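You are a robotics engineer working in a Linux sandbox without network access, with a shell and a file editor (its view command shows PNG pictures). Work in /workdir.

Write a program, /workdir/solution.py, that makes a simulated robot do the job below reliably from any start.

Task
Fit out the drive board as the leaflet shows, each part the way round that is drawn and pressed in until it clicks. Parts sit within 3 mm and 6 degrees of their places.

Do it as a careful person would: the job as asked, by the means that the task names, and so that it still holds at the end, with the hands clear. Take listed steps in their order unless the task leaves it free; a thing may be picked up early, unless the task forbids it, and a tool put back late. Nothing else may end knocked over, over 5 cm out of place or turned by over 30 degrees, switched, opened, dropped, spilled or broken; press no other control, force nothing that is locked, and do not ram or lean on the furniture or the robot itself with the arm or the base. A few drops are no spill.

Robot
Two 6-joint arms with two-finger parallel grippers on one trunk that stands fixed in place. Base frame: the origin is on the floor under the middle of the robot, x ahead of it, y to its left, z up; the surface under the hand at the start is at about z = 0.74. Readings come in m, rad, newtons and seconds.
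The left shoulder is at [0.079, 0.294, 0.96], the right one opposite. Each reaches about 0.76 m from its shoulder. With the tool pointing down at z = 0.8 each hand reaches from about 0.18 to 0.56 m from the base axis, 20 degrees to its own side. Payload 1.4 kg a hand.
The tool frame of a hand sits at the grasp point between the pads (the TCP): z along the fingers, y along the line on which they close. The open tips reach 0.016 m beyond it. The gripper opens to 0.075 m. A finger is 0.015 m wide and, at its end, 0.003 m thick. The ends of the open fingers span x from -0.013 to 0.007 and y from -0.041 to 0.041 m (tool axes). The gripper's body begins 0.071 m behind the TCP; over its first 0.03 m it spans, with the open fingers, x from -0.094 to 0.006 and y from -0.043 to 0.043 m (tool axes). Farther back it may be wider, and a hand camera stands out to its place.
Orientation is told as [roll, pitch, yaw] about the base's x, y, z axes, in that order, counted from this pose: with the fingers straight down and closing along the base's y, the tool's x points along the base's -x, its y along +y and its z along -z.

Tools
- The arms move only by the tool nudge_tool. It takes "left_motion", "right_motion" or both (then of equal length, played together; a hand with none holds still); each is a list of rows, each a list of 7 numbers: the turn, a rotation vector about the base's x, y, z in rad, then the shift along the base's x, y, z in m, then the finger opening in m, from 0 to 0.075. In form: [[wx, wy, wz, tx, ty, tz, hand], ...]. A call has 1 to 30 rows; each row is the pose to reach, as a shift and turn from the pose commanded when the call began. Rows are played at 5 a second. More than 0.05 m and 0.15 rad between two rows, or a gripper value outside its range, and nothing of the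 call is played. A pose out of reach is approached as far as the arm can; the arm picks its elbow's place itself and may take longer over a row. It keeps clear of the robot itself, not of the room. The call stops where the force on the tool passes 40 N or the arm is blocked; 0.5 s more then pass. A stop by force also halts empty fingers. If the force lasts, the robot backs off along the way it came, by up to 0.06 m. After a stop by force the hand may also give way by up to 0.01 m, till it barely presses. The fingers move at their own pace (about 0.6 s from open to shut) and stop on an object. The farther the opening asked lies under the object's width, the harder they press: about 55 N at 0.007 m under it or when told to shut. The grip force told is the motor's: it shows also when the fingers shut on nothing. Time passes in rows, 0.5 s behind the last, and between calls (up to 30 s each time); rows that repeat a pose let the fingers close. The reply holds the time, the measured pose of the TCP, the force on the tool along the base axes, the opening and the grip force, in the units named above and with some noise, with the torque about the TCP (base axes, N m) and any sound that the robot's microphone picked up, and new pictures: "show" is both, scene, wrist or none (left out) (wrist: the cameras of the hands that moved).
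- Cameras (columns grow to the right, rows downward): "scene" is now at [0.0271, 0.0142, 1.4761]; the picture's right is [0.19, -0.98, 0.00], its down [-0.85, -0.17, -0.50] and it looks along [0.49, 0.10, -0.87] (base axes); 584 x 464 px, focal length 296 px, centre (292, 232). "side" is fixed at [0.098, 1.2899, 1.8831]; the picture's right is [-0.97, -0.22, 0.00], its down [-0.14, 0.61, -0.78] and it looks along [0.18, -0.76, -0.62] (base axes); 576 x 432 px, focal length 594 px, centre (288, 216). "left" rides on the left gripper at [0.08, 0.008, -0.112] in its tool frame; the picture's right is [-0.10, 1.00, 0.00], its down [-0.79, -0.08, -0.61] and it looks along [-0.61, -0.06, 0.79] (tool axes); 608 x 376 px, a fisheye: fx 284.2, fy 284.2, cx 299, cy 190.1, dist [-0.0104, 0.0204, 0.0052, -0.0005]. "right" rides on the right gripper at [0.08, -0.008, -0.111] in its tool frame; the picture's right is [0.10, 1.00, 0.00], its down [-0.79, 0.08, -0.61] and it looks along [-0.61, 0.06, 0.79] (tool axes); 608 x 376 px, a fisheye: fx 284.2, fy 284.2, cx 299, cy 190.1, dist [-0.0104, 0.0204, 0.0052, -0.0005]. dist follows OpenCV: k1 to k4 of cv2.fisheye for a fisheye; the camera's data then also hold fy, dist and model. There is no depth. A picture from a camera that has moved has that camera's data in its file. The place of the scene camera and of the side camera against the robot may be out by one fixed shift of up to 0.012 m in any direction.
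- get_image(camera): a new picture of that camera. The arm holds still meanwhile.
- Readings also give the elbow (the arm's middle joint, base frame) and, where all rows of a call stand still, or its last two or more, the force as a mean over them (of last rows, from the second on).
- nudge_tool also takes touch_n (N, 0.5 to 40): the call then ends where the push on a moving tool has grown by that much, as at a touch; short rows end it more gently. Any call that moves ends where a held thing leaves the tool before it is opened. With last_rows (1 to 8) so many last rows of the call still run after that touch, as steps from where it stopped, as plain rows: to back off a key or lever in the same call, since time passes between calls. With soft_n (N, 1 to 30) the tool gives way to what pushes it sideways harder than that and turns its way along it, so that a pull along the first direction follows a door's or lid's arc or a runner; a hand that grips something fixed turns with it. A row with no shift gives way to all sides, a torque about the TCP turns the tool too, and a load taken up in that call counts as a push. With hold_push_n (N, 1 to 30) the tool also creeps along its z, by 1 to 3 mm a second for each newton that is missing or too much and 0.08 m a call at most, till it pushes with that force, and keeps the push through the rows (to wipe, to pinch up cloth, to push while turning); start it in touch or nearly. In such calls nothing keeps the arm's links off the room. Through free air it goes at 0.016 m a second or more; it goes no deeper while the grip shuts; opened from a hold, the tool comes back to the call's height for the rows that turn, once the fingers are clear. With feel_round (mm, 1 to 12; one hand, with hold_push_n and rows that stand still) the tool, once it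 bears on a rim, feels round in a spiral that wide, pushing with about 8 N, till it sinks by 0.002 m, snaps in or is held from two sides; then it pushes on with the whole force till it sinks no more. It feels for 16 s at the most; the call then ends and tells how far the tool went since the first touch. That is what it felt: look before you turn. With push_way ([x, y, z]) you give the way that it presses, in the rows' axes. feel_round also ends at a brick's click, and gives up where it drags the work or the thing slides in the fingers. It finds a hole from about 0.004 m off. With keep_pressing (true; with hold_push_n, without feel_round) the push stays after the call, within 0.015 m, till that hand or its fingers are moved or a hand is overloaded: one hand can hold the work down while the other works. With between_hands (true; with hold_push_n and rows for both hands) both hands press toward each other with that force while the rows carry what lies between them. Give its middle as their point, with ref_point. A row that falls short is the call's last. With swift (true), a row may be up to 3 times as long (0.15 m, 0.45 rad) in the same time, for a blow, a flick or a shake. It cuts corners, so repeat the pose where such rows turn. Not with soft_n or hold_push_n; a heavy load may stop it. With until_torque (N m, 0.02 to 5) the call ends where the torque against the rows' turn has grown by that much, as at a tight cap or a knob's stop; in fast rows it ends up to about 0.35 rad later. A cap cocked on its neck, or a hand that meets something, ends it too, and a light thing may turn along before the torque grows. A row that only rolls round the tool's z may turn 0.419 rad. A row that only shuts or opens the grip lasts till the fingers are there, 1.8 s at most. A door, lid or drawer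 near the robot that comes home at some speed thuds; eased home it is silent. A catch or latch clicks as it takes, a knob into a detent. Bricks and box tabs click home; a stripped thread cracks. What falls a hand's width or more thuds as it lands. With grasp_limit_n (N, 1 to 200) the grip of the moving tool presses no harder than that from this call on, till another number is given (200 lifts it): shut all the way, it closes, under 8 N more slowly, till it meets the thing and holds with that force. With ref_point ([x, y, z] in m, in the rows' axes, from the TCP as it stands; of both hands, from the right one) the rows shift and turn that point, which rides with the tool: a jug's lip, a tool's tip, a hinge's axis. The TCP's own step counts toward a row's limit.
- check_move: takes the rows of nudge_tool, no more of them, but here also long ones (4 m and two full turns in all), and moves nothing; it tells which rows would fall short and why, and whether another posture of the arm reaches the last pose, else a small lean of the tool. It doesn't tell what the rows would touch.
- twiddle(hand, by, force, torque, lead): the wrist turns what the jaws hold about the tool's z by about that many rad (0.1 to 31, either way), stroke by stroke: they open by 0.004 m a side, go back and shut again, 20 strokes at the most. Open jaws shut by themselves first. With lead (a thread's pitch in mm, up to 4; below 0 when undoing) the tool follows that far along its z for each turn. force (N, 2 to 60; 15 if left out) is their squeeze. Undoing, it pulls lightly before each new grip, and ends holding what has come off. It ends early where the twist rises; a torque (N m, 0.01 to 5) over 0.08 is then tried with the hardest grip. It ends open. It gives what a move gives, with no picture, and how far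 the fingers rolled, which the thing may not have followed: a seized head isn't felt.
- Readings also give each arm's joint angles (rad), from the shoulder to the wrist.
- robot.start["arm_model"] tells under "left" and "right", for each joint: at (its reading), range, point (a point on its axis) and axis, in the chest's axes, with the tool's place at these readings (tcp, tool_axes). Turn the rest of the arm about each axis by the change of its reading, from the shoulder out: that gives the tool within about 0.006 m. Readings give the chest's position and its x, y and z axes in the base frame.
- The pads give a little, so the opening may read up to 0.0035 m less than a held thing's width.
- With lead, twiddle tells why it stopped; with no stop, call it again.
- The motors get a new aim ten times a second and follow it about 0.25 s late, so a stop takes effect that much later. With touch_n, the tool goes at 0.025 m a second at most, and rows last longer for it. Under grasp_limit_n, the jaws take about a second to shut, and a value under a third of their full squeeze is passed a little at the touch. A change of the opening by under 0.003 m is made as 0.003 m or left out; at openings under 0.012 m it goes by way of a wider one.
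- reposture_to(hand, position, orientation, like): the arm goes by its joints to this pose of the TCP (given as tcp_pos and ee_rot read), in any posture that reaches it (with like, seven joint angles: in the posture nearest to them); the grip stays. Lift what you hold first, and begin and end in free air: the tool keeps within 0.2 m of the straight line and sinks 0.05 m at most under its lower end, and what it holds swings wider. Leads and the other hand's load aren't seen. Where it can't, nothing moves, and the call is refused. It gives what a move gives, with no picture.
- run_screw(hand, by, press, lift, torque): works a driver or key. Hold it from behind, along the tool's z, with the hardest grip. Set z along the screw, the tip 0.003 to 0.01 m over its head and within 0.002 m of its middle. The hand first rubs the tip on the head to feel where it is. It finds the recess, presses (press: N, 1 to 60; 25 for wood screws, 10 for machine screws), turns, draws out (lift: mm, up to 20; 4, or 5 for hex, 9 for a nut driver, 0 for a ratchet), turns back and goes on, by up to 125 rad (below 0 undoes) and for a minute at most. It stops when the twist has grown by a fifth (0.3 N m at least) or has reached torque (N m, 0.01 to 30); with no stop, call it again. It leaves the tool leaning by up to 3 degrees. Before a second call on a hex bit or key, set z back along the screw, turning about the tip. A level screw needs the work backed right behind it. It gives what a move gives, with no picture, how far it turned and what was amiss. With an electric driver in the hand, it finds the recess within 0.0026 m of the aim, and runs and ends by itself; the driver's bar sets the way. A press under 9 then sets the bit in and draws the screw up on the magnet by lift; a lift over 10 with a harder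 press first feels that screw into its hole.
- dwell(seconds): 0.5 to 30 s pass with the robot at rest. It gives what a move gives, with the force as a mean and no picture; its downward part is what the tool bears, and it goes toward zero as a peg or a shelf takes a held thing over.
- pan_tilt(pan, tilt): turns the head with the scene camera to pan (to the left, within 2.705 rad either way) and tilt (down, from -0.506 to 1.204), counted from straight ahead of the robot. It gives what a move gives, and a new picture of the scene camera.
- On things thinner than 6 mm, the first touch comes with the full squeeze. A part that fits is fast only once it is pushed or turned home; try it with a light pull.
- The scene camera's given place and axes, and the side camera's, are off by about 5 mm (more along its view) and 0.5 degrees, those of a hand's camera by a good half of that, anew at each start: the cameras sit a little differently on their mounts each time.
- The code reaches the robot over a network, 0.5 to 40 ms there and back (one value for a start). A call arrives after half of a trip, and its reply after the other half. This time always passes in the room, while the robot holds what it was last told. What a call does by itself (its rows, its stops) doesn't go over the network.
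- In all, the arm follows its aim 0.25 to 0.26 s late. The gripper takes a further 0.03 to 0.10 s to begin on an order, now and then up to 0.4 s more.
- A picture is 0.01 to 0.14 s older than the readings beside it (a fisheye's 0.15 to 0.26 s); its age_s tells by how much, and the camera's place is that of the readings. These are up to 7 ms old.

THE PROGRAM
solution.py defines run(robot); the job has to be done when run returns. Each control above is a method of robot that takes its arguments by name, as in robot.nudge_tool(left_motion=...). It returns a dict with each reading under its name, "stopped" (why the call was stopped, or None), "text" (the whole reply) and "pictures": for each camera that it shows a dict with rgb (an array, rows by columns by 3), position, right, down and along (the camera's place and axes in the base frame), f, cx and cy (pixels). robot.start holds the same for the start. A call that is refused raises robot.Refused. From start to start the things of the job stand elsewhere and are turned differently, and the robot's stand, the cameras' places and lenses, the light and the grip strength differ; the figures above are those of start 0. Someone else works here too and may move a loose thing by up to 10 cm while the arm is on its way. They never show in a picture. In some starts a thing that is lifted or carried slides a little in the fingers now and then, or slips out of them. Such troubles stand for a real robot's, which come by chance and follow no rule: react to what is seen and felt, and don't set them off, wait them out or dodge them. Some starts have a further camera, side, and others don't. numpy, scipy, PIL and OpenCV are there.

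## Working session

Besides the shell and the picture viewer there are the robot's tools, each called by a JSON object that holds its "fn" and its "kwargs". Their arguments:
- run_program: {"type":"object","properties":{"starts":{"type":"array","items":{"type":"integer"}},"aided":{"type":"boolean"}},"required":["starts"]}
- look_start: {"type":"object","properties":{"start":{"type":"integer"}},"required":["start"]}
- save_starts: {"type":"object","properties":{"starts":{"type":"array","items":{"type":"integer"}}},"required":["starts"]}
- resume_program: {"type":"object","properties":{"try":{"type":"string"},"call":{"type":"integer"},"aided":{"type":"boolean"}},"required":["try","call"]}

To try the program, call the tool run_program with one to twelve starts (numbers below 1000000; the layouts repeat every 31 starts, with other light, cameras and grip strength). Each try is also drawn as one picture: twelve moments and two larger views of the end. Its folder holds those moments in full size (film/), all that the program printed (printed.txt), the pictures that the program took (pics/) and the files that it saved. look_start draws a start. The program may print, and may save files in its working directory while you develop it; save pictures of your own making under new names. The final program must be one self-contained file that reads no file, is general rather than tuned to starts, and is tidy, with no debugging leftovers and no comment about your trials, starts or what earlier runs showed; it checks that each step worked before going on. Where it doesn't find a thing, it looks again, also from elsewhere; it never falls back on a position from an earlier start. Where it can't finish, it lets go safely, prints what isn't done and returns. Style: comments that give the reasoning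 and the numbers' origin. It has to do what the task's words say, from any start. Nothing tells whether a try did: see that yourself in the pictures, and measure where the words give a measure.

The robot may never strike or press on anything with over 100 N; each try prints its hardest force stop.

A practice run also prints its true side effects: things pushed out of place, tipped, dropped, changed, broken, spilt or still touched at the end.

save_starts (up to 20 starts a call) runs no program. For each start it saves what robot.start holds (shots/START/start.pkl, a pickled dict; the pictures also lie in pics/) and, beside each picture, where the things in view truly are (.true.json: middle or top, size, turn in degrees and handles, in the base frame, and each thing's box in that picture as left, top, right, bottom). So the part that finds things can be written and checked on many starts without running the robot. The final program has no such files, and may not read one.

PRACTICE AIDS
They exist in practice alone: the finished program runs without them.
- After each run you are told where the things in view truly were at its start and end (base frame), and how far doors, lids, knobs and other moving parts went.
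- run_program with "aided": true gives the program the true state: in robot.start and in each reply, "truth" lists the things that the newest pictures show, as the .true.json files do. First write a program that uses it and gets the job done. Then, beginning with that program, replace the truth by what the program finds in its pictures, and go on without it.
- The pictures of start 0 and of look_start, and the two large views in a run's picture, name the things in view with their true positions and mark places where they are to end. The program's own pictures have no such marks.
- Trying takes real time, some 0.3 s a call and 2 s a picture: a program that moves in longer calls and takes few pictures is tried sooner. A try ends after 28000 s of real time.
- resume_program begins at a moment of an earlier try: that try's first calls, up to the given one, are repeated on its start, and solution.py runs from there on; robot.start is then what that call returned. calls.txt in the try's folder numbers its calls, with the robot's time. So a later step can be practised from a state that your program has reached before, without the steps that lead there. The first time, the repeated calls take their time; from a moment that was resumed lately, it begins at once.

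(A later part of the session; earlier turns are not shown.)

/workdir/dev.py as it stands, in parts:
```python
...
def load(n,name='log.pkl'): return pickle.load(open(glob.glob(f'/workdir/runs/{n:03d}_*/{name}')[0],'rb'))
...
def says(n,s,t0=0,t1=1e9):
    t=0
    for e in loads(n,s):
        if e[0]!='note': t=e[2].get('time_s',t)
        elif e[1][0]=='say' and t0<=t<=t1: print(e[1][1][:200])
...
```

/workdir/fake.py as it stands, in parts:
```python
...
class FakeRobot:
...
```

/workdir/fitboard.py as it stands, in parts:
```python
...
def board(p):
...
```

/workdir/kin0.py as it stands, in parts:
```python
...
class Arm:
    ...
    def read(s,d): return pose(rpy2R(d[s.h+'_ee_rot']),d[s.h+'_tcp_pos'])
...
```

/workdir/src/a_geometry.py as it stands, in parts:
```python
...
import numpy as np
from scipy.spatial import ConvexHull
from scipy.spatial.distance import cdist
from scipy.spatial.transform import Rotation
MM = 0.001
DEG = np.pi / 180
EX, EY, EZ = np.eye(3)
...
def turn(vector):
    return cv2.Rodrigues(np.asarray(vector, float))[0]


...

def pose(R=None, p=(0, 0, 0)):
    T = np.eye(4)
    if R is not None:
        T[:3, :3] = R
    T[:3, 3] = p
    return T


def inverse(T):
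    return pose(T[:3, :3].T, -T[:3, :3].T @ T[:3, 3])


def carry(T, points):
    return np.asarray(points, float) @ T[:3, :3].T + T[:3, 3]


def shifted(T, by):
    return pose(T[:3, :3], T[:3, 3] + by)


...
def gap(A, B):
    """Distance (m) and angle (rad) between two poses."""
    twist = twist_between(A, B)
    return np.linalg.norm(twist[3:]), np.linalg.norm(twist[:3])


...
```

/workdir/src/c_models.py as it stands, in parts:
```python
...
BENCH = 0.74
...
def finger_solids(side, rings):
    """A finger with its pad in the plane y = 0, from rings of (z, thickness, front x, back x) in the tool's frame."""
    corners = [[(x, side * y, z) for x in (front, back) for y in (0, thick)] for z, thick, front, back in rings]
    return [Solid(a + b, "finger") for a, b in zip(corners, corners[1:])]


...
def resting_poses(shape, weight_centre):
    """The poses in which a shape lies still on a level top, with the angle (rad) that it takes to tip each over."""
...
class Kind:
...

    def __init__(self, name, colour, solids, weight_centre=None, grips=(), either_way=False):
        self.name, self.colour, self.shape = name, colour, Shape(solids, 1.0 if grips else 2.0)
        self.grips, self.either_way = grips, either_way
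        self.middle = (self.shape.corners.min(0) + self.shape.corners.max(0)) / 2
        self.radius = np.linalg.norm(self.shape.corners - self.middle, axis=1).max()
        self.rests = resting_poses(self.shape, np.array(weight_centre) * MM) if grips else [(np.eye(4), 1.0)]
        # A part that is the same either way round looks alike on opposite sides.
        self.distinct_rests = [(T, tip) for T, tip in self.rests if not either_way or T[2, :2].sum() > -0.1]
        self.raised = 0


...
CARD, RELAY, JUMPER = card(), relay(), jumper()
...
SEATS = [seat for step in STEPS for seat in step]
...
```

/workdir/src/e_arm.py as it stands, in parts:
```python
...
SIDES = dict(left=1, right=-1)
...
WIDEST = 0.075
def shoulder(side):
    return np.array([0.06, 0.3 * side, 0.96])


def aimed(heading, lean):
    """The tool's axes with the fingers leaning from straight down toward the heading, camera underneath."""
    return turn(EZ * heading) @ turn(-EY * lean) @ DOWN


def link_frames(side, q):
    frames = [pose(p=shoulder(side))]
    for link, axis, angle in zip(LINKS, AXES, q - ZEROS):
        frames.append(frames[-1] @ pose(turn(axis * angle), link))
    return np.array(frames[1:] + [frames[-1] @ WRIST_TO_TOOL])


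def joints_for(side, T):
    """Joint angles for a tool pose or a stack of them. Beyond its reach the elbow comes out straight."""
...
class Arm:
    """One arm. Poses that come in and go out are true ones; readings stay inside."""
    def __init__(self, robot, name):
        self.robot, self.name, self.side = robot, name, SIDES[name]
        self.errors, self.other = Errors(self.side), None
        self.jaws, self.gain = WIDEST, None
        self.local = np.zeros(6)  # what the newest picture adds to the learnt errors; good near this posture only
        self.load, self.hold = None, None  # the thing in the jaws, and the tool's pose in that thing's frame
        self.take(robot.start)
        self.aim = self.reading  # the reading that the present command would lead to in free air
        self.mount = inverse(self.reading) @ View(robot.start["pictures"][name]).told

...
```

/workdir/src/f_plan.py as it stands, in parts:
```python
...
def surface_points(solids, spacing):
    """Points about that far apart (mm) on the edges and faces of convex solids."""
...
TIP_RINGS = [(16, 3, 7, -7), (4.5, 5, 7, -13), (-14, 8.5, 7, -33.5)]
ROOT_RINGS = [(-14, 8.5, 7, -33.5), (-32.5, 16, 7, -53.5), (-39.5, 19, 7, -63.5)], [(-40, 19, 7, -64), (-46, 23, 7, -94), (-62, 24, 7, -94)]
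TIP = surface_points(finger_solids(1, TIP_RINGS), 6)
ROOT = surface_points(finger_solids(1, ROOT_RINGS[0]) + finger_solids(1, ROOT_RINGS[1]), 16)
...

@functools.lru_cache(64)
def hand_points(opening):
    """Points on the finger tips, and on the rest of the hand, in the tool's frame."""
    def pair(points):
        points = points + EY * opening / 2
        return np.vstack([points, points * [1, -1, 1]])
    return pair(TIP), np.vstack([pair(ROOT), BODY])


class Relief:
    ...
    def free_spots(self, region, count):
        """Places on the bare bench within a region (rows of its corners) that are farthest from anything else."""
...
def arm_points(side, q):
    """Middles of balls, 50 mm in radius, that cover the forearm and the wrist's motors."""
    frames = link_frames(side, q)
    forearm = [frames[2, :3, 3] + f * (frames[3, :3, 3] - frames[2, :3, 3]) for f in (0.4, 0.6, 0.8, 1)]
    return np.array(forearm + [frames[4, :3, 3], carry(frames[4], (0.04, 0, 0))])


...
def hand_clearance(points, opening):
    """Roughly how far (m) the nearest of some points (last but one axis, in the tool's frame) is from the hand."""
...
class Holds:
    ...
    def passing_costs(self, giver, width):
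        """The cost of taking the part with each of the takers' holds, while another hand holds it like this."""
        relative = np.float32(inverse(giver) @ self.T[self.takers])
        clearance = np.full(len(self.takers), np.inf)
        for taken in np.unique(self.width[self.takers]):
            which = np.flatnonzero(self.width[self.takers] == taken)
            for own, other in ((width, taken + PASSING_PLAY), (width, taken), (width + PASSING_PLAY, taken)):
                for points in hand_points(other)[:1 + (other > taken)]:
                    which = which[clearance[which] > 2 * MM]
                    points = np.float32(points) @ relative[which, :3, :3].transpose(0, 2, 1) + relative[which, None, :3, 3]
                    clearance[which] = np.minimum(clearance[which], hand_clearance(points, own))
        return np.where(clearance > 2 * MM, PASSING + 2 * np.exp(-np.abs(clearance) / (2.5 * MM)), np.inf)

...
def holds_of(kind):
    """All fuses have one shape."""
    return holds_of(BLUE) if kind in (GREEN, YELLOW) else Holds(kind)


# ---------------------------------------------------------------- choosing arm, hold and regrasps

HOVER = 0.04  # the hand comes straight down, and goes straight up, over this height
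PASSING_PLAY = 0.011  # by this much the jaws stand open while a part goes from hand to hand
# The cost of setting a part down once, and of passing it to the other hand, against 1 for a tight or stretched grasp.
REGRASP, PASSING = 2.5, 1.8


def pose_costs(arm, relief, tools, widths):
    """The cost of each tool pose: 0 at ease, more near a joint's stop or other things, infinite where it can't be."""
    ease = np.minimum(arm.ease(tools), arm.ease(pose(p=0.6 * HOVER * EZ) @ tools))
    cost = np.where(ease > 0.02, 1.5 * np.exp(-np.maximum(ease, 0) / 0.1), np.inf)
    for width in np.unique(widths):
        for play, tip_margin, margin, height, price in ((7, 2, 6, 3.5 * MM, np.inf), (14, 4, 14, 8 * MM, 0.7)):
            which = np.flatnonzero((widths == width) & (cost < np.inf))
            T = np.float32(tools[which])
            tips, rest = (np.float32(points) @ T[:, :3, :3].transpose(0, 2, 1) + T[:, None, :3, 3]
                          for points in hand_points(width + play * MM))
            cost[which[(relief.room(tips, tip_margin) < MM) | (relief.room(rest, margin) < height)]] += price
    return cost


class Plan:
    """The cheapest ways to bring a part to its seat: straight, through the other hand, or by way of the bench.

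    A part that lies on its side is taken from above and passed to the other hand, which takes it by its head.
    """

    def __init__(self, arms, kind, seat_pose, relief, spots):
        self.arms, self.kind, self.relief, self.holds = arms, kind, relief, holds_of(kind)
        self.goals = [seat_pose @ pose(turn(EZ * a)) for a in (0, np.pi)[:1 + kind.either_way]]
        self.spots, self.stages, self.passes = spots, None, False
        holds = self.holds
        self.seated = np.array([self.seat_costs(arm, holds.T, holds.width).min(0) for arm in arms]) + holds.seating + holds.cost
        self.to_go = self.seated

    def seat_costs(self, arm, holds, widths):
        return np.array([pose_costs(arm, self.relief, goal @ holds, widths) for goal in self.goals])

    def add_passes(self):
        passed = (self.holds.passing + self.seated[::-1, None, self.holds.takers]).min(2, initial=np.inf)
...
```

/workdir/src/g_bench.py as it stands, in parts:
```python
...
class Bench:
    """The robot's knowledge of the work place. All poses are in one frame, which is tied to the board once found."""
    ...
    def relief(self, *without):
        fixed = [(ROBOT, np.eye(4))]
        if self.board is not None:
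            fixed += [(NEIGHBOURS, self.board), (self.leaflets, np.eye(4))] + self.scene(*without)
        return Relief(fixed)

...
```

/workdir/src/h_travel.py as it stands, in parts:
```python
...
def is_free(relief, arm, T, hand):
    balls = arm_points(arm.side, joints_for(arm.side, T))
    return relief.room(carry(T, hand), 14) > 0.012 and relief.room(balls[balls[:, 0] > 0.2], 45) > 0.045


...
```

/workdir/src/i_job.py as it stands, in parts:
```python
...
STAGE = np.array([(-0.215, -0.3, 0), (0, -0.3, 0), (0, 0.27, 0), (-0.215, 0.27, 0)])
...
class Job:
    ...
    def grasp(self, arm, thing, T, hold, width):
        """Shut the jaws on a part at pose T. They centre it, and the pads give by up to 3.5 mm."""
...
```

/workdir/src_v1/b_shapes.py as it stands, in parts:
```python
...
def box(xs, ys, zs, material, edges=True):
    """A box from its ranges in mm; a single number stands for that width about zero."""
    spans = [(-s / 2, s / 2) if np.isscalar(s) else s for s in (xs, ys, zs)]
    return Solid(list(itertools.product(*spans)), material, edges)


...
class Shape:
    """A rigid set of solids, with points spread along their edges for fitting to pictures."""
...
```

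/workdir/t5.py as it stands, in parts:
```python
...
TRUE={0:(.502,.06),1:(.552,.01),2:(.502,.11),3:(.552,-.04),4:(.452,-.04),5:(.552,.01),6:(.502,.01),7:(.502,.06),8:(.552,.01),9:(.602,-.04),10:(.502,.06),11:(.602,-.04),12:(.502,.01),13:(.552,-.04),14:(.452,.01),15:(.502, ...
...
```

```bash
cd /workdir && cp -r src src_v2 && python3 - <<'EOF'
p='src/a_geometry.py'; s=open(p).read()
s=s.replace('''def pose(R=None, p=(0, 0, 0)):
    T = np.eye(4)
    if R is not None:
        T[:3, :3] = R
    T[:3, 3] = p
    return T
''','''def pose(R=None, p=(0, 0, 0)):
    T = np.eye(4)
    if R is not None:
        T[:3, :3] = R
    T[:3, 3] = p
    return T


def poses(R, p):
    """A flat stack of poses from stacks of axes and of places that broadcast against each other."""
    T = np.zeros((*np.broadcast_shapes(R.shape[:-2], p.shape[:-1]), 4, 4))
    T[..., :3, :3], T[..., :3, 3], T[..., 3, 3] = R, p, 1
    return T.reshape(-1, 4, 4)
''')
s=s.replace('''def shifted(T, by):''','''def carry_all(stack, points):
    stack = np.float32(stack)
    return np.float32(points) @ stack[:, :3, :3].transpose(0, 2, 1) + stack[:, None, :3, 3]


def turned(T, vector, about):
    """T turned about a point of the outer frame."""
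    return pose(turn(vector), about) @ shifted(T, -about)


def shifted(T, by):''')
s=s.replace("from scipy.spatial import ConvexHull\n","from scipy.ndimage import minimum_filter\nfrom scipy.spatial import ConvexHull\n")
open(p,'w').write(s)

p='src/e_arm.py'; s=open(p).read()
s=s.replace('''def link_frames(side, q):''','''def attitudes(headings, leans, rolls=(0,)):
    """The same for all pairings of some angles (degrees), and rolled about the fingers."""
    return np.array([aimed(h * DEG, a * DEG) @ turn(EZ * r * DEG) for h, a, r in itertools.product(headings, leans, rolls)])


def outward(side, point):
    """The turn that points the base's x from a shoulder toward a point."""
    x, y, _ = point - shoulder(side)
    return turn(EZ * np.arctan2(y, x))


def link_frames(side, q):''')
s=s.replace('''        self.load, self.hold = None, None  # the thing in the jaws, and the tool's pose in that thing's frame
''','''        # The thing in the jaws, the tool's pose in that thing's frame, the width held, and the planned hold's number.
        self.load = self.hold = self.width = self.meant = None
''')
open(p,'w').write(s)

p='src/f_plan.py'; s=open(p).read()
a=s.index('TIP = surface_points'); b=s.index('@functools.lru_cache(64)')
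s=s[:a]+'''FINGERS = {side: Shape([s for rings in (TIP_RINGS, *ROOT_RINGS) for s in finger_solids(side, rings)], 100) for side in (1, -1)}
PALM = Shape([box((-94, 7), 86, (-101, -62), "finger"), box((-72, -16), 56, (-190, -101), "finger"),
              box((-16, 70), 10, (-130, -118), "finger"), box((67, 95), 40, (-126, -98), "finger")], 100)
TIP, ROOT = surface_points(FINGERS[1].solids[:2], 6), surface_points(FINGERS[1].solids[2:], 16)
BODY = surface_points(PALM.solids, 18)


def whole_hand(T, opening):
    return [(FINGERS[side], T @ pose(p=EY * side * opening / 2)) for side in (1, -1)] + [(PALM, T)]


'''+s[b:]
s=s.replace('''                    points = np.float32(points) @ relative[which, :3, :3].transpose(0, 2, 1) + relative[which, None, :3, 3]
                    clearance[which] = np.minimum(clearance[which], hand_clearance(points, own))''','''                    clearance[which] = np.minimum(clearance[which], hand_clearance(carry_all(relative[which], points), own))''')
s=s.replace("relative = np.float32(inverse(giver) @ self.T[self.takers])","relative = inverse(giver) @ self.T[self.takers]")
a=s.index('# ---------------------------------------------------------------- choosing arm')
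s=s[:a]+'''# ---------------------------------------------------------------- choosing arm, hold and regrasps

HOVER = 0.04  # the hand comes straight down, and goes straight up, over this height
STANDOFF = pose(p=-0.07 * EZ)  # from here a hand comes up to the other one, and to here it draws back
PASSING_PLAY = 0.011  # by this much the jaws stand open while a part goes from hand to hand
# The cost of setting a part down once, and of passing it to the other hand, against 1 for a tight or stretched grasp.
REGRASP, PASSING = 2.5, 1.8


def pose_costs(arm, relief, tools, widths):
    """The cost of each tool pose: 0 at ease, more near a joint's stop or other things, infinite where it can't be."""
    ease = np.minimum(arm.ease(tools), arm.ease(pose(p=0.6 * HOVER * EZ) @ tools))
    cost = np.where(ease > 0.02, 1.5 * np.exp(-np.maximum(ease, 0) / 0.1), np.inf)
    widths = np.broadcast_to(widths, len(tools))
    for width in np.unique(widths):
        for play, tip_margin, margin, height, price in ((7, 2, 6, 3.5 * MM, np.inf), (14, 4, 14, 8 * MM, 0.7)):
            which = np.flatnonzero((widths == width) & (cost < np.inf))
            tips, rest = (carry_all(tools[which], points) for points in hand_points(width + play * MM))
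            cost[which[(relief.room(tips, tip_margin) < MM) | (relief.room(rest, margin) < height)]] += price
    return cost


class Pick:
    """A way to take a part: the hold's number, the tool's pose in the part's frame and the width that the jaws span."""

    def __init__(self, cost, arm, number, hold, span):
        self.cost, self.arm, self.number, self.hold, self.span = cost, arm, number, hold, span


class Plan:
    """The cheapest ways to bring a part to its seat: straight, through the other hand, or by way of the bench.

    A part that lies on its side is taken from above and passed to the other hand, which takes it by its head.
    Costs are tables by arm and hold.
    """

    def __init__(self, arms, kind, seat_pose, relief, spots, dislike):
        self.arms, self.kind, self.relief, self.holds = arms, kind, relief, holds_of(kind)
        self.goals = [seat_pose @ pose(turn(EZ * a)) for a in (0, np.pi)[:1 + kind.either_way]]
        self.spots, self.dislike, self.cost = spots, dislike, self.holds.cost + dislike
        seating = [self.seat_costs(arm, self.holds.T, self.holds.width).min(0) for arm in arms]
        self.seated = np.array(seating) + self.holds.seating + self.cost

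    def seat_costs(self, arm, holds, widths):
        return np.array([pose_costs(arm, self.relief, goal @ holds, widths) for goal in self.goals])

    @functools.cached_property
    def passed(self):
        return (self.holds.passing + self.seated[::-1, None, self.holds.takers]).min(2, initial=np.inf) + self.cost

    @functools.cached_property
    def staging(self):
        """Resting poses on free spots, the cost of going on from each, and that of going there with each hold."""
        stages, costs = [np.zeros((0, 4, 4))], [np.zeros((0, *self.cost.shape))]
        for number, (rest, tip) in enumerate(self.kind.rests):
            usable = np.flatnonzero(self.holds.clears_bench[:, number])
            if tip < 20 * DEG or not len(usable) or not self.spots:
                continue
            rest = shifted(rest, -carry(rest, self.kind.middle) * [1, 1, 0])
            lying = np.array([pose(turn(EZ * a), spot) @ rest for spot in self.spots for a in np.arange(0, 360, 30) * DEG])
            tools, widths = (lying[:, None] @ self.holds.T[usable]).reshape(-1, 4, 4), np.tile(self.holds.width[usable], len(lying))
            cost = np.full((len(lying), *self.cost.shape), np.inf)
            for k, arm in enumerate(self.arms):
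                cost[:, k, usable] = pose_costs(arm, self.relief, tools, widths).reshape(len(lying), -1) + 0.1 / tip
            stages.append(lying)
            costs.append(cost)
        costs, staged = np.concatenate(costs), np.inf
        for _ in range(3):
            onward = (costs + np.minimum(np.minimum(self.seated, self.passed), staged)).min((1, 2), initial=30) + REGRASP
            staged = (costs + onward[:, None, None]).min(0, initial=np.inf) + self.cost
        return np.concatenate(stages), onward, staged

    def pick(self, T, aside):
        """The best way to take the part at pose T; with aside, only to put it down again."""
        holds = self.holds
        here = np.array([pose_costs(arm, self.relief, T @ holds.T, holds.width) for arm in self.arms])
        total = here + (np.inf if aside else self.seated)
        if here.min() < np.inf and not aside and total.min() > PASSING + 1:
            total = np.minimum(total, here + self.passed)
        if here.min() < np.inf and total.min() > REGRASP + self.seated.min() + 1.5:
            total = np.minimum(total, here + self.staging[2])
        k, number = np.unravel_index(total.argmin(), total.shape)
        best = Pick(total.min(), self.arms[k], number, holds.T[number], holds.width[number])
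        if best.cost > REGRASP + self.seated.min() + 5 and self.kind is not CARD:
            return min([best] + [self.askew(T, a * DEG) for a in (12, -12, 24, -24, 36, -36)], key=lambda pick: pick.cost)
        return best

    def askew(self, T, angle):
        """Where the hand can't get square to a part, it takes it askew, which is good enough to move it on the bench."""
        tools = turned(T, EZ * angle, carry(T, self.kind.middle)) @ self.holds.T
        points = carry(T, surface_points(self.kind.shape.solids, 5))
        lowest = carry_all(tools, TIP * [1, 0, 1])[..., 2].min(1)
        across = np.abs(np.einsum("hpa,ha->hp", points - tools[:, None, :3, 3], tools[:, :3, 1]))
        spans = np.ceil(np.where(points[:, 2] > lowest[:, None] - MM, across, 0).max(1) / (1.5 * MM)) * 3 * MM
        total = np.array([pose_costs(arm, self.relief, tools, spans) for arm in self.arms]) + self.staging[2]
        total[:, (spans > WIDEST - 0.01) | (np.abs(tools[:, 2, 1]) > 0.2)] = np.inf
        k, number = np.unravel_index(total.argmin(), total.shape)
        return Pick(total.min() + 1.5 + 4 * abs(angle), self.arms[k], number, inverse(T) @ tools[number], spans[number])

    def seat_pose(self, arm):
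        """The cost of plugging in the part as the arm truly holds it, and the part's pose when it is home."""
        costs = self.seat_costs(arm, arm.hold[None], arm.width)[:, 0] + self.holds.seating[arm.meant]
        return costs.min() + self.dislike[self.arms.index(arm), arm.meant], self.goals[costs.argmin()]

    def takers(self, arm):
        """Holds with which the other hand could take the part and plug it in, each with its cost, the best first."""
        costs = self.holds.passing_costs(arm.hold, arm.width) + self.seated[self.arms.index(arm.other), self.holds.takers]
        return [(costs[k], self.holds.takers[k]) for k in np.argsort(costs)[:8] if costs[k] < np.inf]

    def stage_pose(self, arm):
        """The cost of going on by way of the bench, and where to set the part down."""
        stages, onward, _ = self.staging
        # If the part sits so that the fingers would touch down first, it is let go from a little higher.
        for drop in (0, 0.003, 0.007):
            costs = pose_costs(arm, self.relief, pose(p=EZ * (drop + MM)) @ stages @ arm.hold, arm.width) + onward
            if costs.min(initial=np.inf) < 30:
                return costs.min() + drop / 0.005, shifted(stages[costs.argmin()], EZ * drop)
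        # With no resting pose for this hold, it is let go just over the bench from an upright hand and topples.
        points = np.vstack([carry(inverse(arm.hold), self.kind.shape.corners), *hand_points(arm.width)])
        axes = attitudes(range(-90, 91, 30), (0,))
        tools = poses(axes[:, None], np.reshape(self.spots, (-1, 3)) + EZ * (points[:, 2].max() + 2.5 * MM))
        costs = pose_costs(arm, self.relief, tools, arm.width) + 3 * REGRASP
        return (costs.min(), tools[costs.argmin()] @ inverse(arm.hold)) if len(costs) else (np.inf, None)


def meeting_pose(giver, hold, relief):
    """Where to hold a part so that the other hand can take it with that hold: low, at ease, the arms well apart."""
    turns = Rotation.random(4000, random_state=0).as_matrix()
    turns = turns[((turns @ giver.hold[:3, 2])[:, 2] < 0) & ((turns @ hold[:3, 2])[:, 2] < 0)]
    places = np.array(list(itertools.product((0.3, 0.36, 0.42), (-0.07, 0, 0.07), BENCH + np.array([0.11, 0.15, 0.2]))))
    meetings = poses(turns[:, None], places - (turns @ giver.load.kind.middle)[:, None])
    hands = [(giver, giver.hold), (giver.other, hold)]
    cost = 6 * meetings[:, 2, 3] + 3 * meetings[:, 0, 3]
    for arm, H in hands:
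        ease = np.minimum(arm.ease(meetings @ H), arm.ease(meetings @ H @ STANDOFF))
        cost += np.where(ease > 0.1, 3 * np.exp(-np.maximum(ease, 0) / 0.25), np.inf) + arm.side * (meetings @ H)[:, 1, 2]
    hand = np.vstack(hand_points(0.045))
    for k in np.argsort(cost)[:300]:
        T = meetings[k]
        if cost[k] < np.inf and all(is_free(relief, arm, T @ H @ back, hand) for arm, H in hands for back in (np.eye(4), STANDOFF)):
            if cdist(*(arm_points(arm.side, joints_for(arm.side, T @ H)) for arm, H in hands)).min() > 0.16:
                return T
    return None


# ---------------------------------------------------------------- sliding a part that no grasp can reach

# Shut fingers reach 0.1 m farther than a grasp, since they may lean far over with the camera rolled to the side.
STROKING = attitudes(range(-45, 46, 15), range(20, 66, 5), (0, 45, -45, 70, -70, 90, -90, 110, -110))
GRASPING = attitudes((-20, 0, 20), range(0, 46, 9))
STROKE_CELL = 0.008


def lowest_tips(axes):
    """For each attitude, the point of the shut finger tips (in the tool's frame) that touches down first."""
    corners = np.array([(x, y, 16) for x in (7, -7) for y in (3, -3)]) * MM
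    weight = np.exp(-(corners @ axes[:, 2].T).T / (0.3 * MM))
    return weight @ corners / weight.sum(1, keepdims=True)


def stroke_costs(arm, relief, axes, points):
    """The cost of resting the shut tips on each point (columns) in each attitude (rows). The elbow may be nearly straight."""
    tools = poses(axes[:, None], points - np.einsum("nab,nb->na", axes, lowest_tips(axes))[:, None])
    ease = arm.ease(tools) + 0.15
    cost, which = np.full(len(tools), np.inf), np.flatnonzero(ease > 0)
    tips, rest = (carry_all(tools[which], points[::2]) for points in hand_points(0))
    room = np.minimum(relief.room(tips, 2), relief.room(rest, 6) - 3 * MM)
    cost[which] = np.where(room > MM, 2 * np.exp(-ease[which] / 0.15) + np.exp(-np.abs(room) / (3 * MM)), np.inf)
    return cost.reshape(len(axes), -1)


def plan_stroke(arms, thing, relief):
    """A straight slide under the finger tips, toward the nearest place where a hand can grasp: arm, attitude, way."""
    points = carry(thing.T, thing.kind.shape.corners)
    start = np.r_[carry(thing.T, thing.kind.weight_centre)[:2], points[:, 2].max()]
    steps = np.arange(-30, 31) * STROKE_CELL
    cells = start + np.stack(np.broadcast_arrays(steps[:, None], steps[None], 0), -1)
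    floor = cells * [1, 1, 0] + EZ * (BENCH + MM)
    # The part may rub along the board where it has to, but the way leads through the open where there is room.
    rubbing, narrow = (relief.room(floor[..., None, :], margin) < 0 for margin in (16, 26))
    rubbing[29:32, 29:32] = False
    open_cells = np.argwhere(~rubbing & (cells[..., 0] > 0.25))
    distance, reached = np.full(rubbing.shape, np.inf), np.zeros(rubbing.shape, bool)
    for arm in arms:
        towards = outward(arm.side, start)
        axes, at = towards @ GRASPING, cells[tuple(open_cells.T)]
        height = BENCH + max(2.5 * MM, start[2] - BENCH - 0.018)
        tips = np.einsum("nab,nb->na", axes, lowest_tips(axes))
        tools = poses(axes[:, None], at * [1, 1, 0] + EZ * height - tips[:, None] * EZ - axes[:, None, :, 2] * [0.013, 0.013, 0])
        graspable = pose_costs(arm, relief, tools, round(2 * thing.kind.radius, 3)).reshape(len(axes), -1).min(0) < 1.4
        distance[tuple(open_cells[graspable].T)] = 0
        reached[tuple(open_cells.T)] |= np.linalg.norm((at - shoulder(arm.side))[:, :2], axis=1) < 0.735
    # Where it lies no grasp was found, whatever this rough test says.
    distance[np.linalg.norm(cells - start, axis=-1) < 0.025] = np.inf
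    toll = np.where(reached, 1 + narrow, np.inf)
    for _ in range(90):
        distance = np.minimum(distance, toll + minimum_filter(distance, footprint=[[0, 1, 0], [1, 1, 1], [0, 1, 0]]))
        distance = np.minimum(distance, 1.41 * toll + minimum_filter(distance, 3))
    best = (np.inf, None, None, None)
    for arm in arms:
        axes = outward(arm.side, start) @ STROKING
        at_start = stroke_costs(arm, relief, axes, start[None])[:, 0]
        order = np.argsort(at_start)[:60]
        axes = axes[order[at_start[order] < np.inf]]
        for angle in np.arange(0, 360, 15) * DEG if len(axes) else ():
            way = np.arange(19)[:, None] * [np.cos(angle), np.sin(angle), 0]
            index = tuple(np.round(30 + way[:, :2]).astype(int).T)
            left = distance[index] + 0.4 * np.cumsum(toll[index])
            way = start + STROKE_CELL * way[:(np.cumsum(left == np.inf) == 0).sum()]
            if len(way) > 3 and left[3:len(way)].min() < min(left[0], best[0]):
                total = np.maximum.accumulate(stroke_costs(arm, relief, axes, way), 1)[:, 3:] * 2 + left[3:len(way)]
                k, end = np.unravel_index(total.argmin(), total.shape)
                if total.min() < best[0] and left[end + 3] < left[0]:
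                    best = total.min(), arm, axes[k], way[:end + 4]
    return best[1:]
'''
open(p,'w').write(s)
p='src/c_models.py'; s=open(p).read()
s=s.replace('''        self.rests = resting_poses(self.shape, np.array(weight_centre) * MM) if grips else [(np.eye(4), 1.0)]''','''        self.weight_centre = np.array(weight_centre) * MM
        self.rests = resting_poses(self.shape, self.weight_centre) if grips else [(np.eye(4), 1.0)]''').replace("weight_centre=None","weight_centre=(0, 0, 0)")
open(p,'w').write(s)
EOF
cat > t20.py <<'EOF'
from fake import *
def setup(s):
    rb=FakeRobot(s); bench=Bench(); bench.board=rb.B; bench.things=rb.things
    arms=[Arm(rb,h) for h in SIDES]; arms[0].other,arms[1].other=arms[::-1]
    return rb,bench,arms
def plan(bench,arms,c):
    seat=[s for s in SEATS if s.kind is c.kind][-1]; R=bench.relief(c)
    return Plan(arms,c.kind,bench.board@seat.T,R,R.free_spots(carry(bench.board,STAGE),4),np.zeros((2,len(holds_of(c.kind).T))))
if __name__=='__main__':
  for s in map(int,sys.argv[1:]):
    rb,bench,arms=setup(s); B=rb.B; txt=[]
    todo=[t for t in bench.things if t.kind.grips and t.kind is not CARD and carry(inverse(B),t.middle)[0]>.03]
    for rnd in range(8):
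      for c in list(todo):
        P=plan(bench,arms,c); pk=P.pick(c.T,True); m=carry(inverse(B),c.middle); r=min(np.linalg.norm((c.middle-shoulder(k))[:2]) for k in(1,-1))
        t=f"{c.kind.name.split()[-1]} r{r:.2f} ({m[0]*1000:.0f},{m[1]*1000:.0f})"
        if pk.cost<np.inf:
            if pk.cost>7 or rnd: txt.append(t+f" pick {pk.cost:.1f}"+(f" askew{gap(pk.hold,P.holds.T[pk.number])[1]/DEG:.0f}" if gap(pk.hold,P.holds.T[pk.number])[1]>.01 else ''))
            todo.remove(c); bench.things.remove(c)
        else:
            t0=time.time(); arm,R,way=plan_stroke(arms,c,P.relief)
            if arm is None:
                if rnd in(0,7): txt.append(t+' STUCK')
            else:
                txt.append(t+f" slide {arm.name[0]} {np.round((way[-1]-way[0])[:2]*1000)} lean {np.arccos(-R[2,2])/DEG:.0f} [{time.time()-t0:.0f}s]"); c.T=shifted(c.T,way[-1]-way[0])
    print(s,TRUE[s],'; '.join(txt),flush=True)
EOF
(timeout 570 python3 t20.py 1 9 5 13 22 25 29 0 4 10 16 > /tmp/a.txt 2>&1 & timeout 570 python3 t20.py 3 11 8 24 27 2 7 15 23 26 > /tmp/b.txt 2>&1; wait); cat /tmp/a.txt /tmp/b.txt | grep -v lacks | sort -n
```

```text
0 (0.502, 0.06) fuse r0.57 (128,231) pick 7.6; jumper r0.56 (116,176) pick 10.2 askew24
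1 (0.552, 0.01) driver r0.68 (182,204) pick 7.8 askew24
2 (0.502, 0.11) fuse r0.57 (120,72) pick 11.3 askew24; fuse r0.49 (51,179) pick 7.2; relay r0.61 (117,-65) slide l [21. 12.] lean 50 [1s]; relay r0.63 (138,-53) pick 7.1
3 (0.552, -0.04) fuse r0.66 (126,105) slide l [12. 46.] lean 50 [1s]; jumper r0.67 (167,205) pick 10.9 askew36; fuse r0.66 (138,151) pick 12.1 askew24
4 (0.452, -0.04) jumper r0.57 (136,114) pick 10.6 askew24
5 (0.552, 0.01) fuse r0.66 (165,203) pick 8.2; fuse r0.60 (96,156) pick 9.7; relay r0.65 (115,56) slide l [28. 48.] lean 55 [1s]; relay r0.66 (143,104) pick 8.6
7 (0.502, 0.06) jumper r0.58 (134,170) pick 9.2 askew12
8 (0.552, 0.01) driver r0.65 (134,-129) pick 8.4 askew24; fuse r0.59 (84,153) slide l [21. 12.] lean 60 [1s]; fuse r0.61 (105,165) pick 8.2
9 (0.602, -0.04) fuse r0.71 (153,208) slide l [-31.   8.] lean 65 [1s]; fuse r0.69 (120,138) slide l [-12.  21.] lean 55 [1s]; relay r0.71 (117,68) slide r [  37. -139.] lean 55 [1s]; fuse r0.68 (122,216) pick 12.0 askew12; fuse r0.67 (108,159) pick 10.0; relay r0.72 (154,-71) slide r [-25. -93.] lean 55 [0s]; relay r0.68 (129,-164) pick 10.0 askew36
10 (0.502, 0.06) relay r0.63 (130,-13) pick 10.7 askew24
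11 (0.602, -0.04) fuse r0.72 (121,30) slide l [  0. 144.] lean 55 [0s]; fuse r0.66 (115,240) pick 11.2 askew12; fuse r0.68 (121,174) pick 10.7 askew24
13 (0.552, -0.04) fuse r0.68 (168,174) pick 14.1 askew36
15 (0.502, 0.06) fuse r0.61 (116,-122) slide r [ 21. -12.] lean 50 [1s]; fuse r0.53 (82,154) pick 9.0 askew12; fuse r0.62 (137,-134) pick 7.0
16 (0.552, 0.06) fuse r0.56 (68,219) pick 8.4; relay r0.69 (125,-61) slide r [ 19. -70.] lean 45 [0s]; relay r0.68 (144,-131) slide r [-12. -21.] lean 60 [1s]; relay r0.66 (132,-151) pick 5.0
22 (0.552, 0.01) fuse r0.65 (126,-119) slide r [ 12. -21.] lean 50 [1s]; relay r0.68 (188,-268) pick 10.4 askew24; fuse r0.65 (138,-140) slide r [ 23. -23.] lean 45 [0s]; fuse r0.67 (161,-162) pick 11.7 askew36
23 (0.502, 0.11) relay r0.62 (131,-50) pick 10.8 askew36
24 (0.502, 0.01) fuse r0.65 (138,-22) slide r [ -6. -23.] lean 50 [1s]; fuse r0.63 (132,-45) pick 8.8
25 (0.552, -0.04) jumper r0.68 (131,23) slide l [  0. 120.] lean 55 [0s]; jumper r0.65 (131,143) pick 7.3
26 (0.552, -0.04) fuse r0.65 (141,210) pick 8.2
27 (0.552, -0.04) fuse r0.66 (131,-29) slide l [  0. 144.] lean 55 [0s]; fuse r0.66 (131,115) slide l [ 0. 32.] lean 50 [1s]; fuse r0.65 (131,147) pick 9.3
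29 (0.452, -0.04) fuse r0.59 (122,46) pick 11.9 askew36; jumper r0.58 (126,-7) pick 7.7
```

```bash
cd /workdir && ls -la . src && wc -l src/*.py *.py && cat build.sh
```

```text
.:
total 352
drwxr-xr-x 11 agent agent  4096 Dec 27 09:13 .
drwxr-xr-x 22 root  root   4096 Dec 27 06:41 ..
drwxr-xr-x  2 agent agent  4096 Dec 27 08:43 __pycache__
-rw-r--r--  1 agent agent  5344 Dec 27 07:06 board.pkl
-rw-r--r--  1 agent agent  7431 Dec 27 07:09 board2.pkl
-rwxr-xr-x  1 agent agent    90 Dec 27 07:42 build.sh
-rw-r--r--  1 agent agent  3098 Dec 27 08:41 dbg.py
-rw-r--r--  1 agent agent  4152 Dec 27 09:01 dev.py
-rw-r--r--  1 agent agent   993 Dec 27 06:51 ex1.py
-rw-r--r--  1 agent agent  2051 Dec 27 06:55 ex2.py
-rw-r--r--  1 agent agent  1220 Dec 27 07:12 ex3.py
-rw-r--r--  1 agent agent  1115 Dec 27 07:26 ex4.py
-rw-r--r--  1 agent agent  6723 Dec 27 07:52 ex5.py
-rw-r--r--  1 agent agent   598 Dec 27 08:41 ex6.py
-rw-r--r--  1 agent agent  9289 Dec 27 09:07 fake.py
-rw-r--r--  1 agent agent  3654 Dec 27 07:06 fitboard.py
-rw-r--r--  1 agent agent  1341 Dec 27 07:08 fitfing.py
-rw-r--r--  1 agent agent  5014 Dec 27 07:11 fitparts.py
-rw-r--r--  1 agent agent  3906 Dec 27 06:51 kin0.py
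-rw-r--r--  1 agent agent   679 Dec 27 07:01 lg.py
-rw-r--r--  1 agent agent   498 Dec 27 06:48 mont.py
drwxr-xr-x  2 agent agent  4096 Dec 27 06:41 pics
-rw-r--r--  1 agent agent   374 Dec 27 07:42 rec.py
drwxr-xr-x 20 agent agent  4096 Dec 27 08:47 runs
-rw-r--r--  1 agent agent 19134 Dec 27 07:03 sfm.pkl
-rw-r--r--  1 agent agent  2682 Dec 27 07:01 sfm.py
drwxr-xr-x 33 agent agent  4096 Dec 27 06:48 shots
-rw-r--r--  1 agent agent 86822 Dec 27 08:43 solution.py
drwxr-xr-x  2 agent agent  4096 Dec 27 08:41 src
drwxr-xr-x  2 agent agent  4096 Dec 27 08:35 src_v1
drwxr-xr-x  2 agent agent  4096 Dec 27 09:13 src_v2
drwxr-xr-x  3 agent agent  4096 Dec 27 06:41 start0
-rw-r--r--  1 agent agent  1512 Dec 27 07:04 sweep.py
-rw-r--r--  1 agent agent   540 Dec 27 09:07 t.py
-rw-r--r--  1 agent agent   743 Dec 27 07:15 t1.py
-rw-r--r--  1 agent agent   357 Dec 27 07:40 t10.py
-rw-r--r--  1 agent agent   381 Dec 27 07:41 t11.py
-rw-r--r--  1 agent agent  1664 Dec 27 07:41 t12.py
-rw-r--r--  1 agent agent   367 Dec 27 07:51 t13.py
-rw-r--r--  1 agent agent   441 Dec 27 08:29 t14.py
-rw-r--r--  1 agent agent  1566 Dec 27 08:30 t15.py
-rw-r--r--  1 agent agent  1093 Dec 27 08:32 t16.py
-rw-r--r--  1 agent agent   853 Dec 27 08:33 t17.py
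-rw-r--r--  1 agent agent   380 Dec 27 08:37 t18.py
-rw-r--r--  1 agent agent  1759 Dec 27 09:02 t19.py
-rw-r--r--  1 agent agent  1063 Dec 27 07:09 t2.py
-rw-r--r--  1 agent agent  1599 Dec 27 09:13 t20.py
-rw-r--r--  1 agent agent  2047 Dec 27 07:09 t3.py
-rw-r--r--  1 agent agent   783 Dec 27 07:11 t4.py
-rw-r--r--  1 agent agent  1156 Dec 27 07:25 t5.py
-rw-r--r--  1 agent agent  1191 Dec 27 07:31 t6.py
-rw-r--r--  1 agent agent  1047 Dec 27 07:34 t7.py
-rw-r--r--  1 agent agent  2657 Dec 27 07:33 t8.py
-rw-r--r--  1 agent agent  1961 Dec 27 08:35 t9.py
-rw-r--r--  1 agent agent   258 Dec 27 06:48 truths.py
drwxr-xr-x  2 agent agent  4096 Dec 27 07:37 v

src:
total 112
drwxr-xr-x  2 agent agent  4096 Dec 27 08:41 .
drwxr-xr-x 11 agent agent  4096 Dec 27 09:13 ..
-rw-r--r--  1 agent agent  1993 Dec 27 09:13 a_geometry.py
-rw-r--r--  1 agent agent  4386 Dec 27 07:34 b_shapes.py
-rw-r--r--  1 agent agent  8190 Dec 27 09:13 c_models.py
-rw-r--r--  1 agent agent 13476 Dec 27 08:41 d_vision.py
-rw-r--r--  1 agent agent 13293 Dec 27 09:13 e_arm.py
-rw-r--r--  1 agent agent 24395 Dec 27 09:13 f_plan.py
-rw-r--r--  1 agent agent 10919 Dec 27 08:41 g_bench.py
-rw-r--r--  1 agent agent  3475 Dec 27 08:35 h_travel.py
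-rw-r--r--  1 agent agent 10293 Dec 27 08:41 i_job.py
    81 src/a_geometry.py
    83 src/b_shapes.py
   156 src/c_models.py
   246 src/d_vision.py
   260 src/e_arm.py
   402 src/f_plan.py
   196 src/g_bench.py
    77 src/h_travel.py
   202 src/i_job.py
    52 dbg.py
    67 dev.py
    19 ex1.py
    29 ex2.py
    23 ex3.py
    19 ex4.py
   101 ex5.py
    13 ex6.py
   123 fake.py
    55 fitboard.py
    23 fitfing.py
    68 fitparts.py
    75 kin0.py
    11 lg.py
    11 mont.py
    12 rec.py
    48 sfm.py
  1655 solution.py
    23 sweep.py
    12 t.py
    11 t1.py
     5 t10.py
     8 t11.py
    27 t12.py
    14 t13.py
     9 t14.py
    24 t15.py
    17 t16.py
    13 t17.py
     7 t18.py
    32 t19.py
    21 t2.py
    26 t20.py
    34 t3.py
    11 t4.py
    14 t5.py
    26 t6.py
    18 t7.py
    43 t8.py
    26 t9.py
     7 truths.py
  4535 total
#!/bin/sh
cd /workdir; cat src/*.py "$@" > solution.py; python3 -m py_compile solution.py
```

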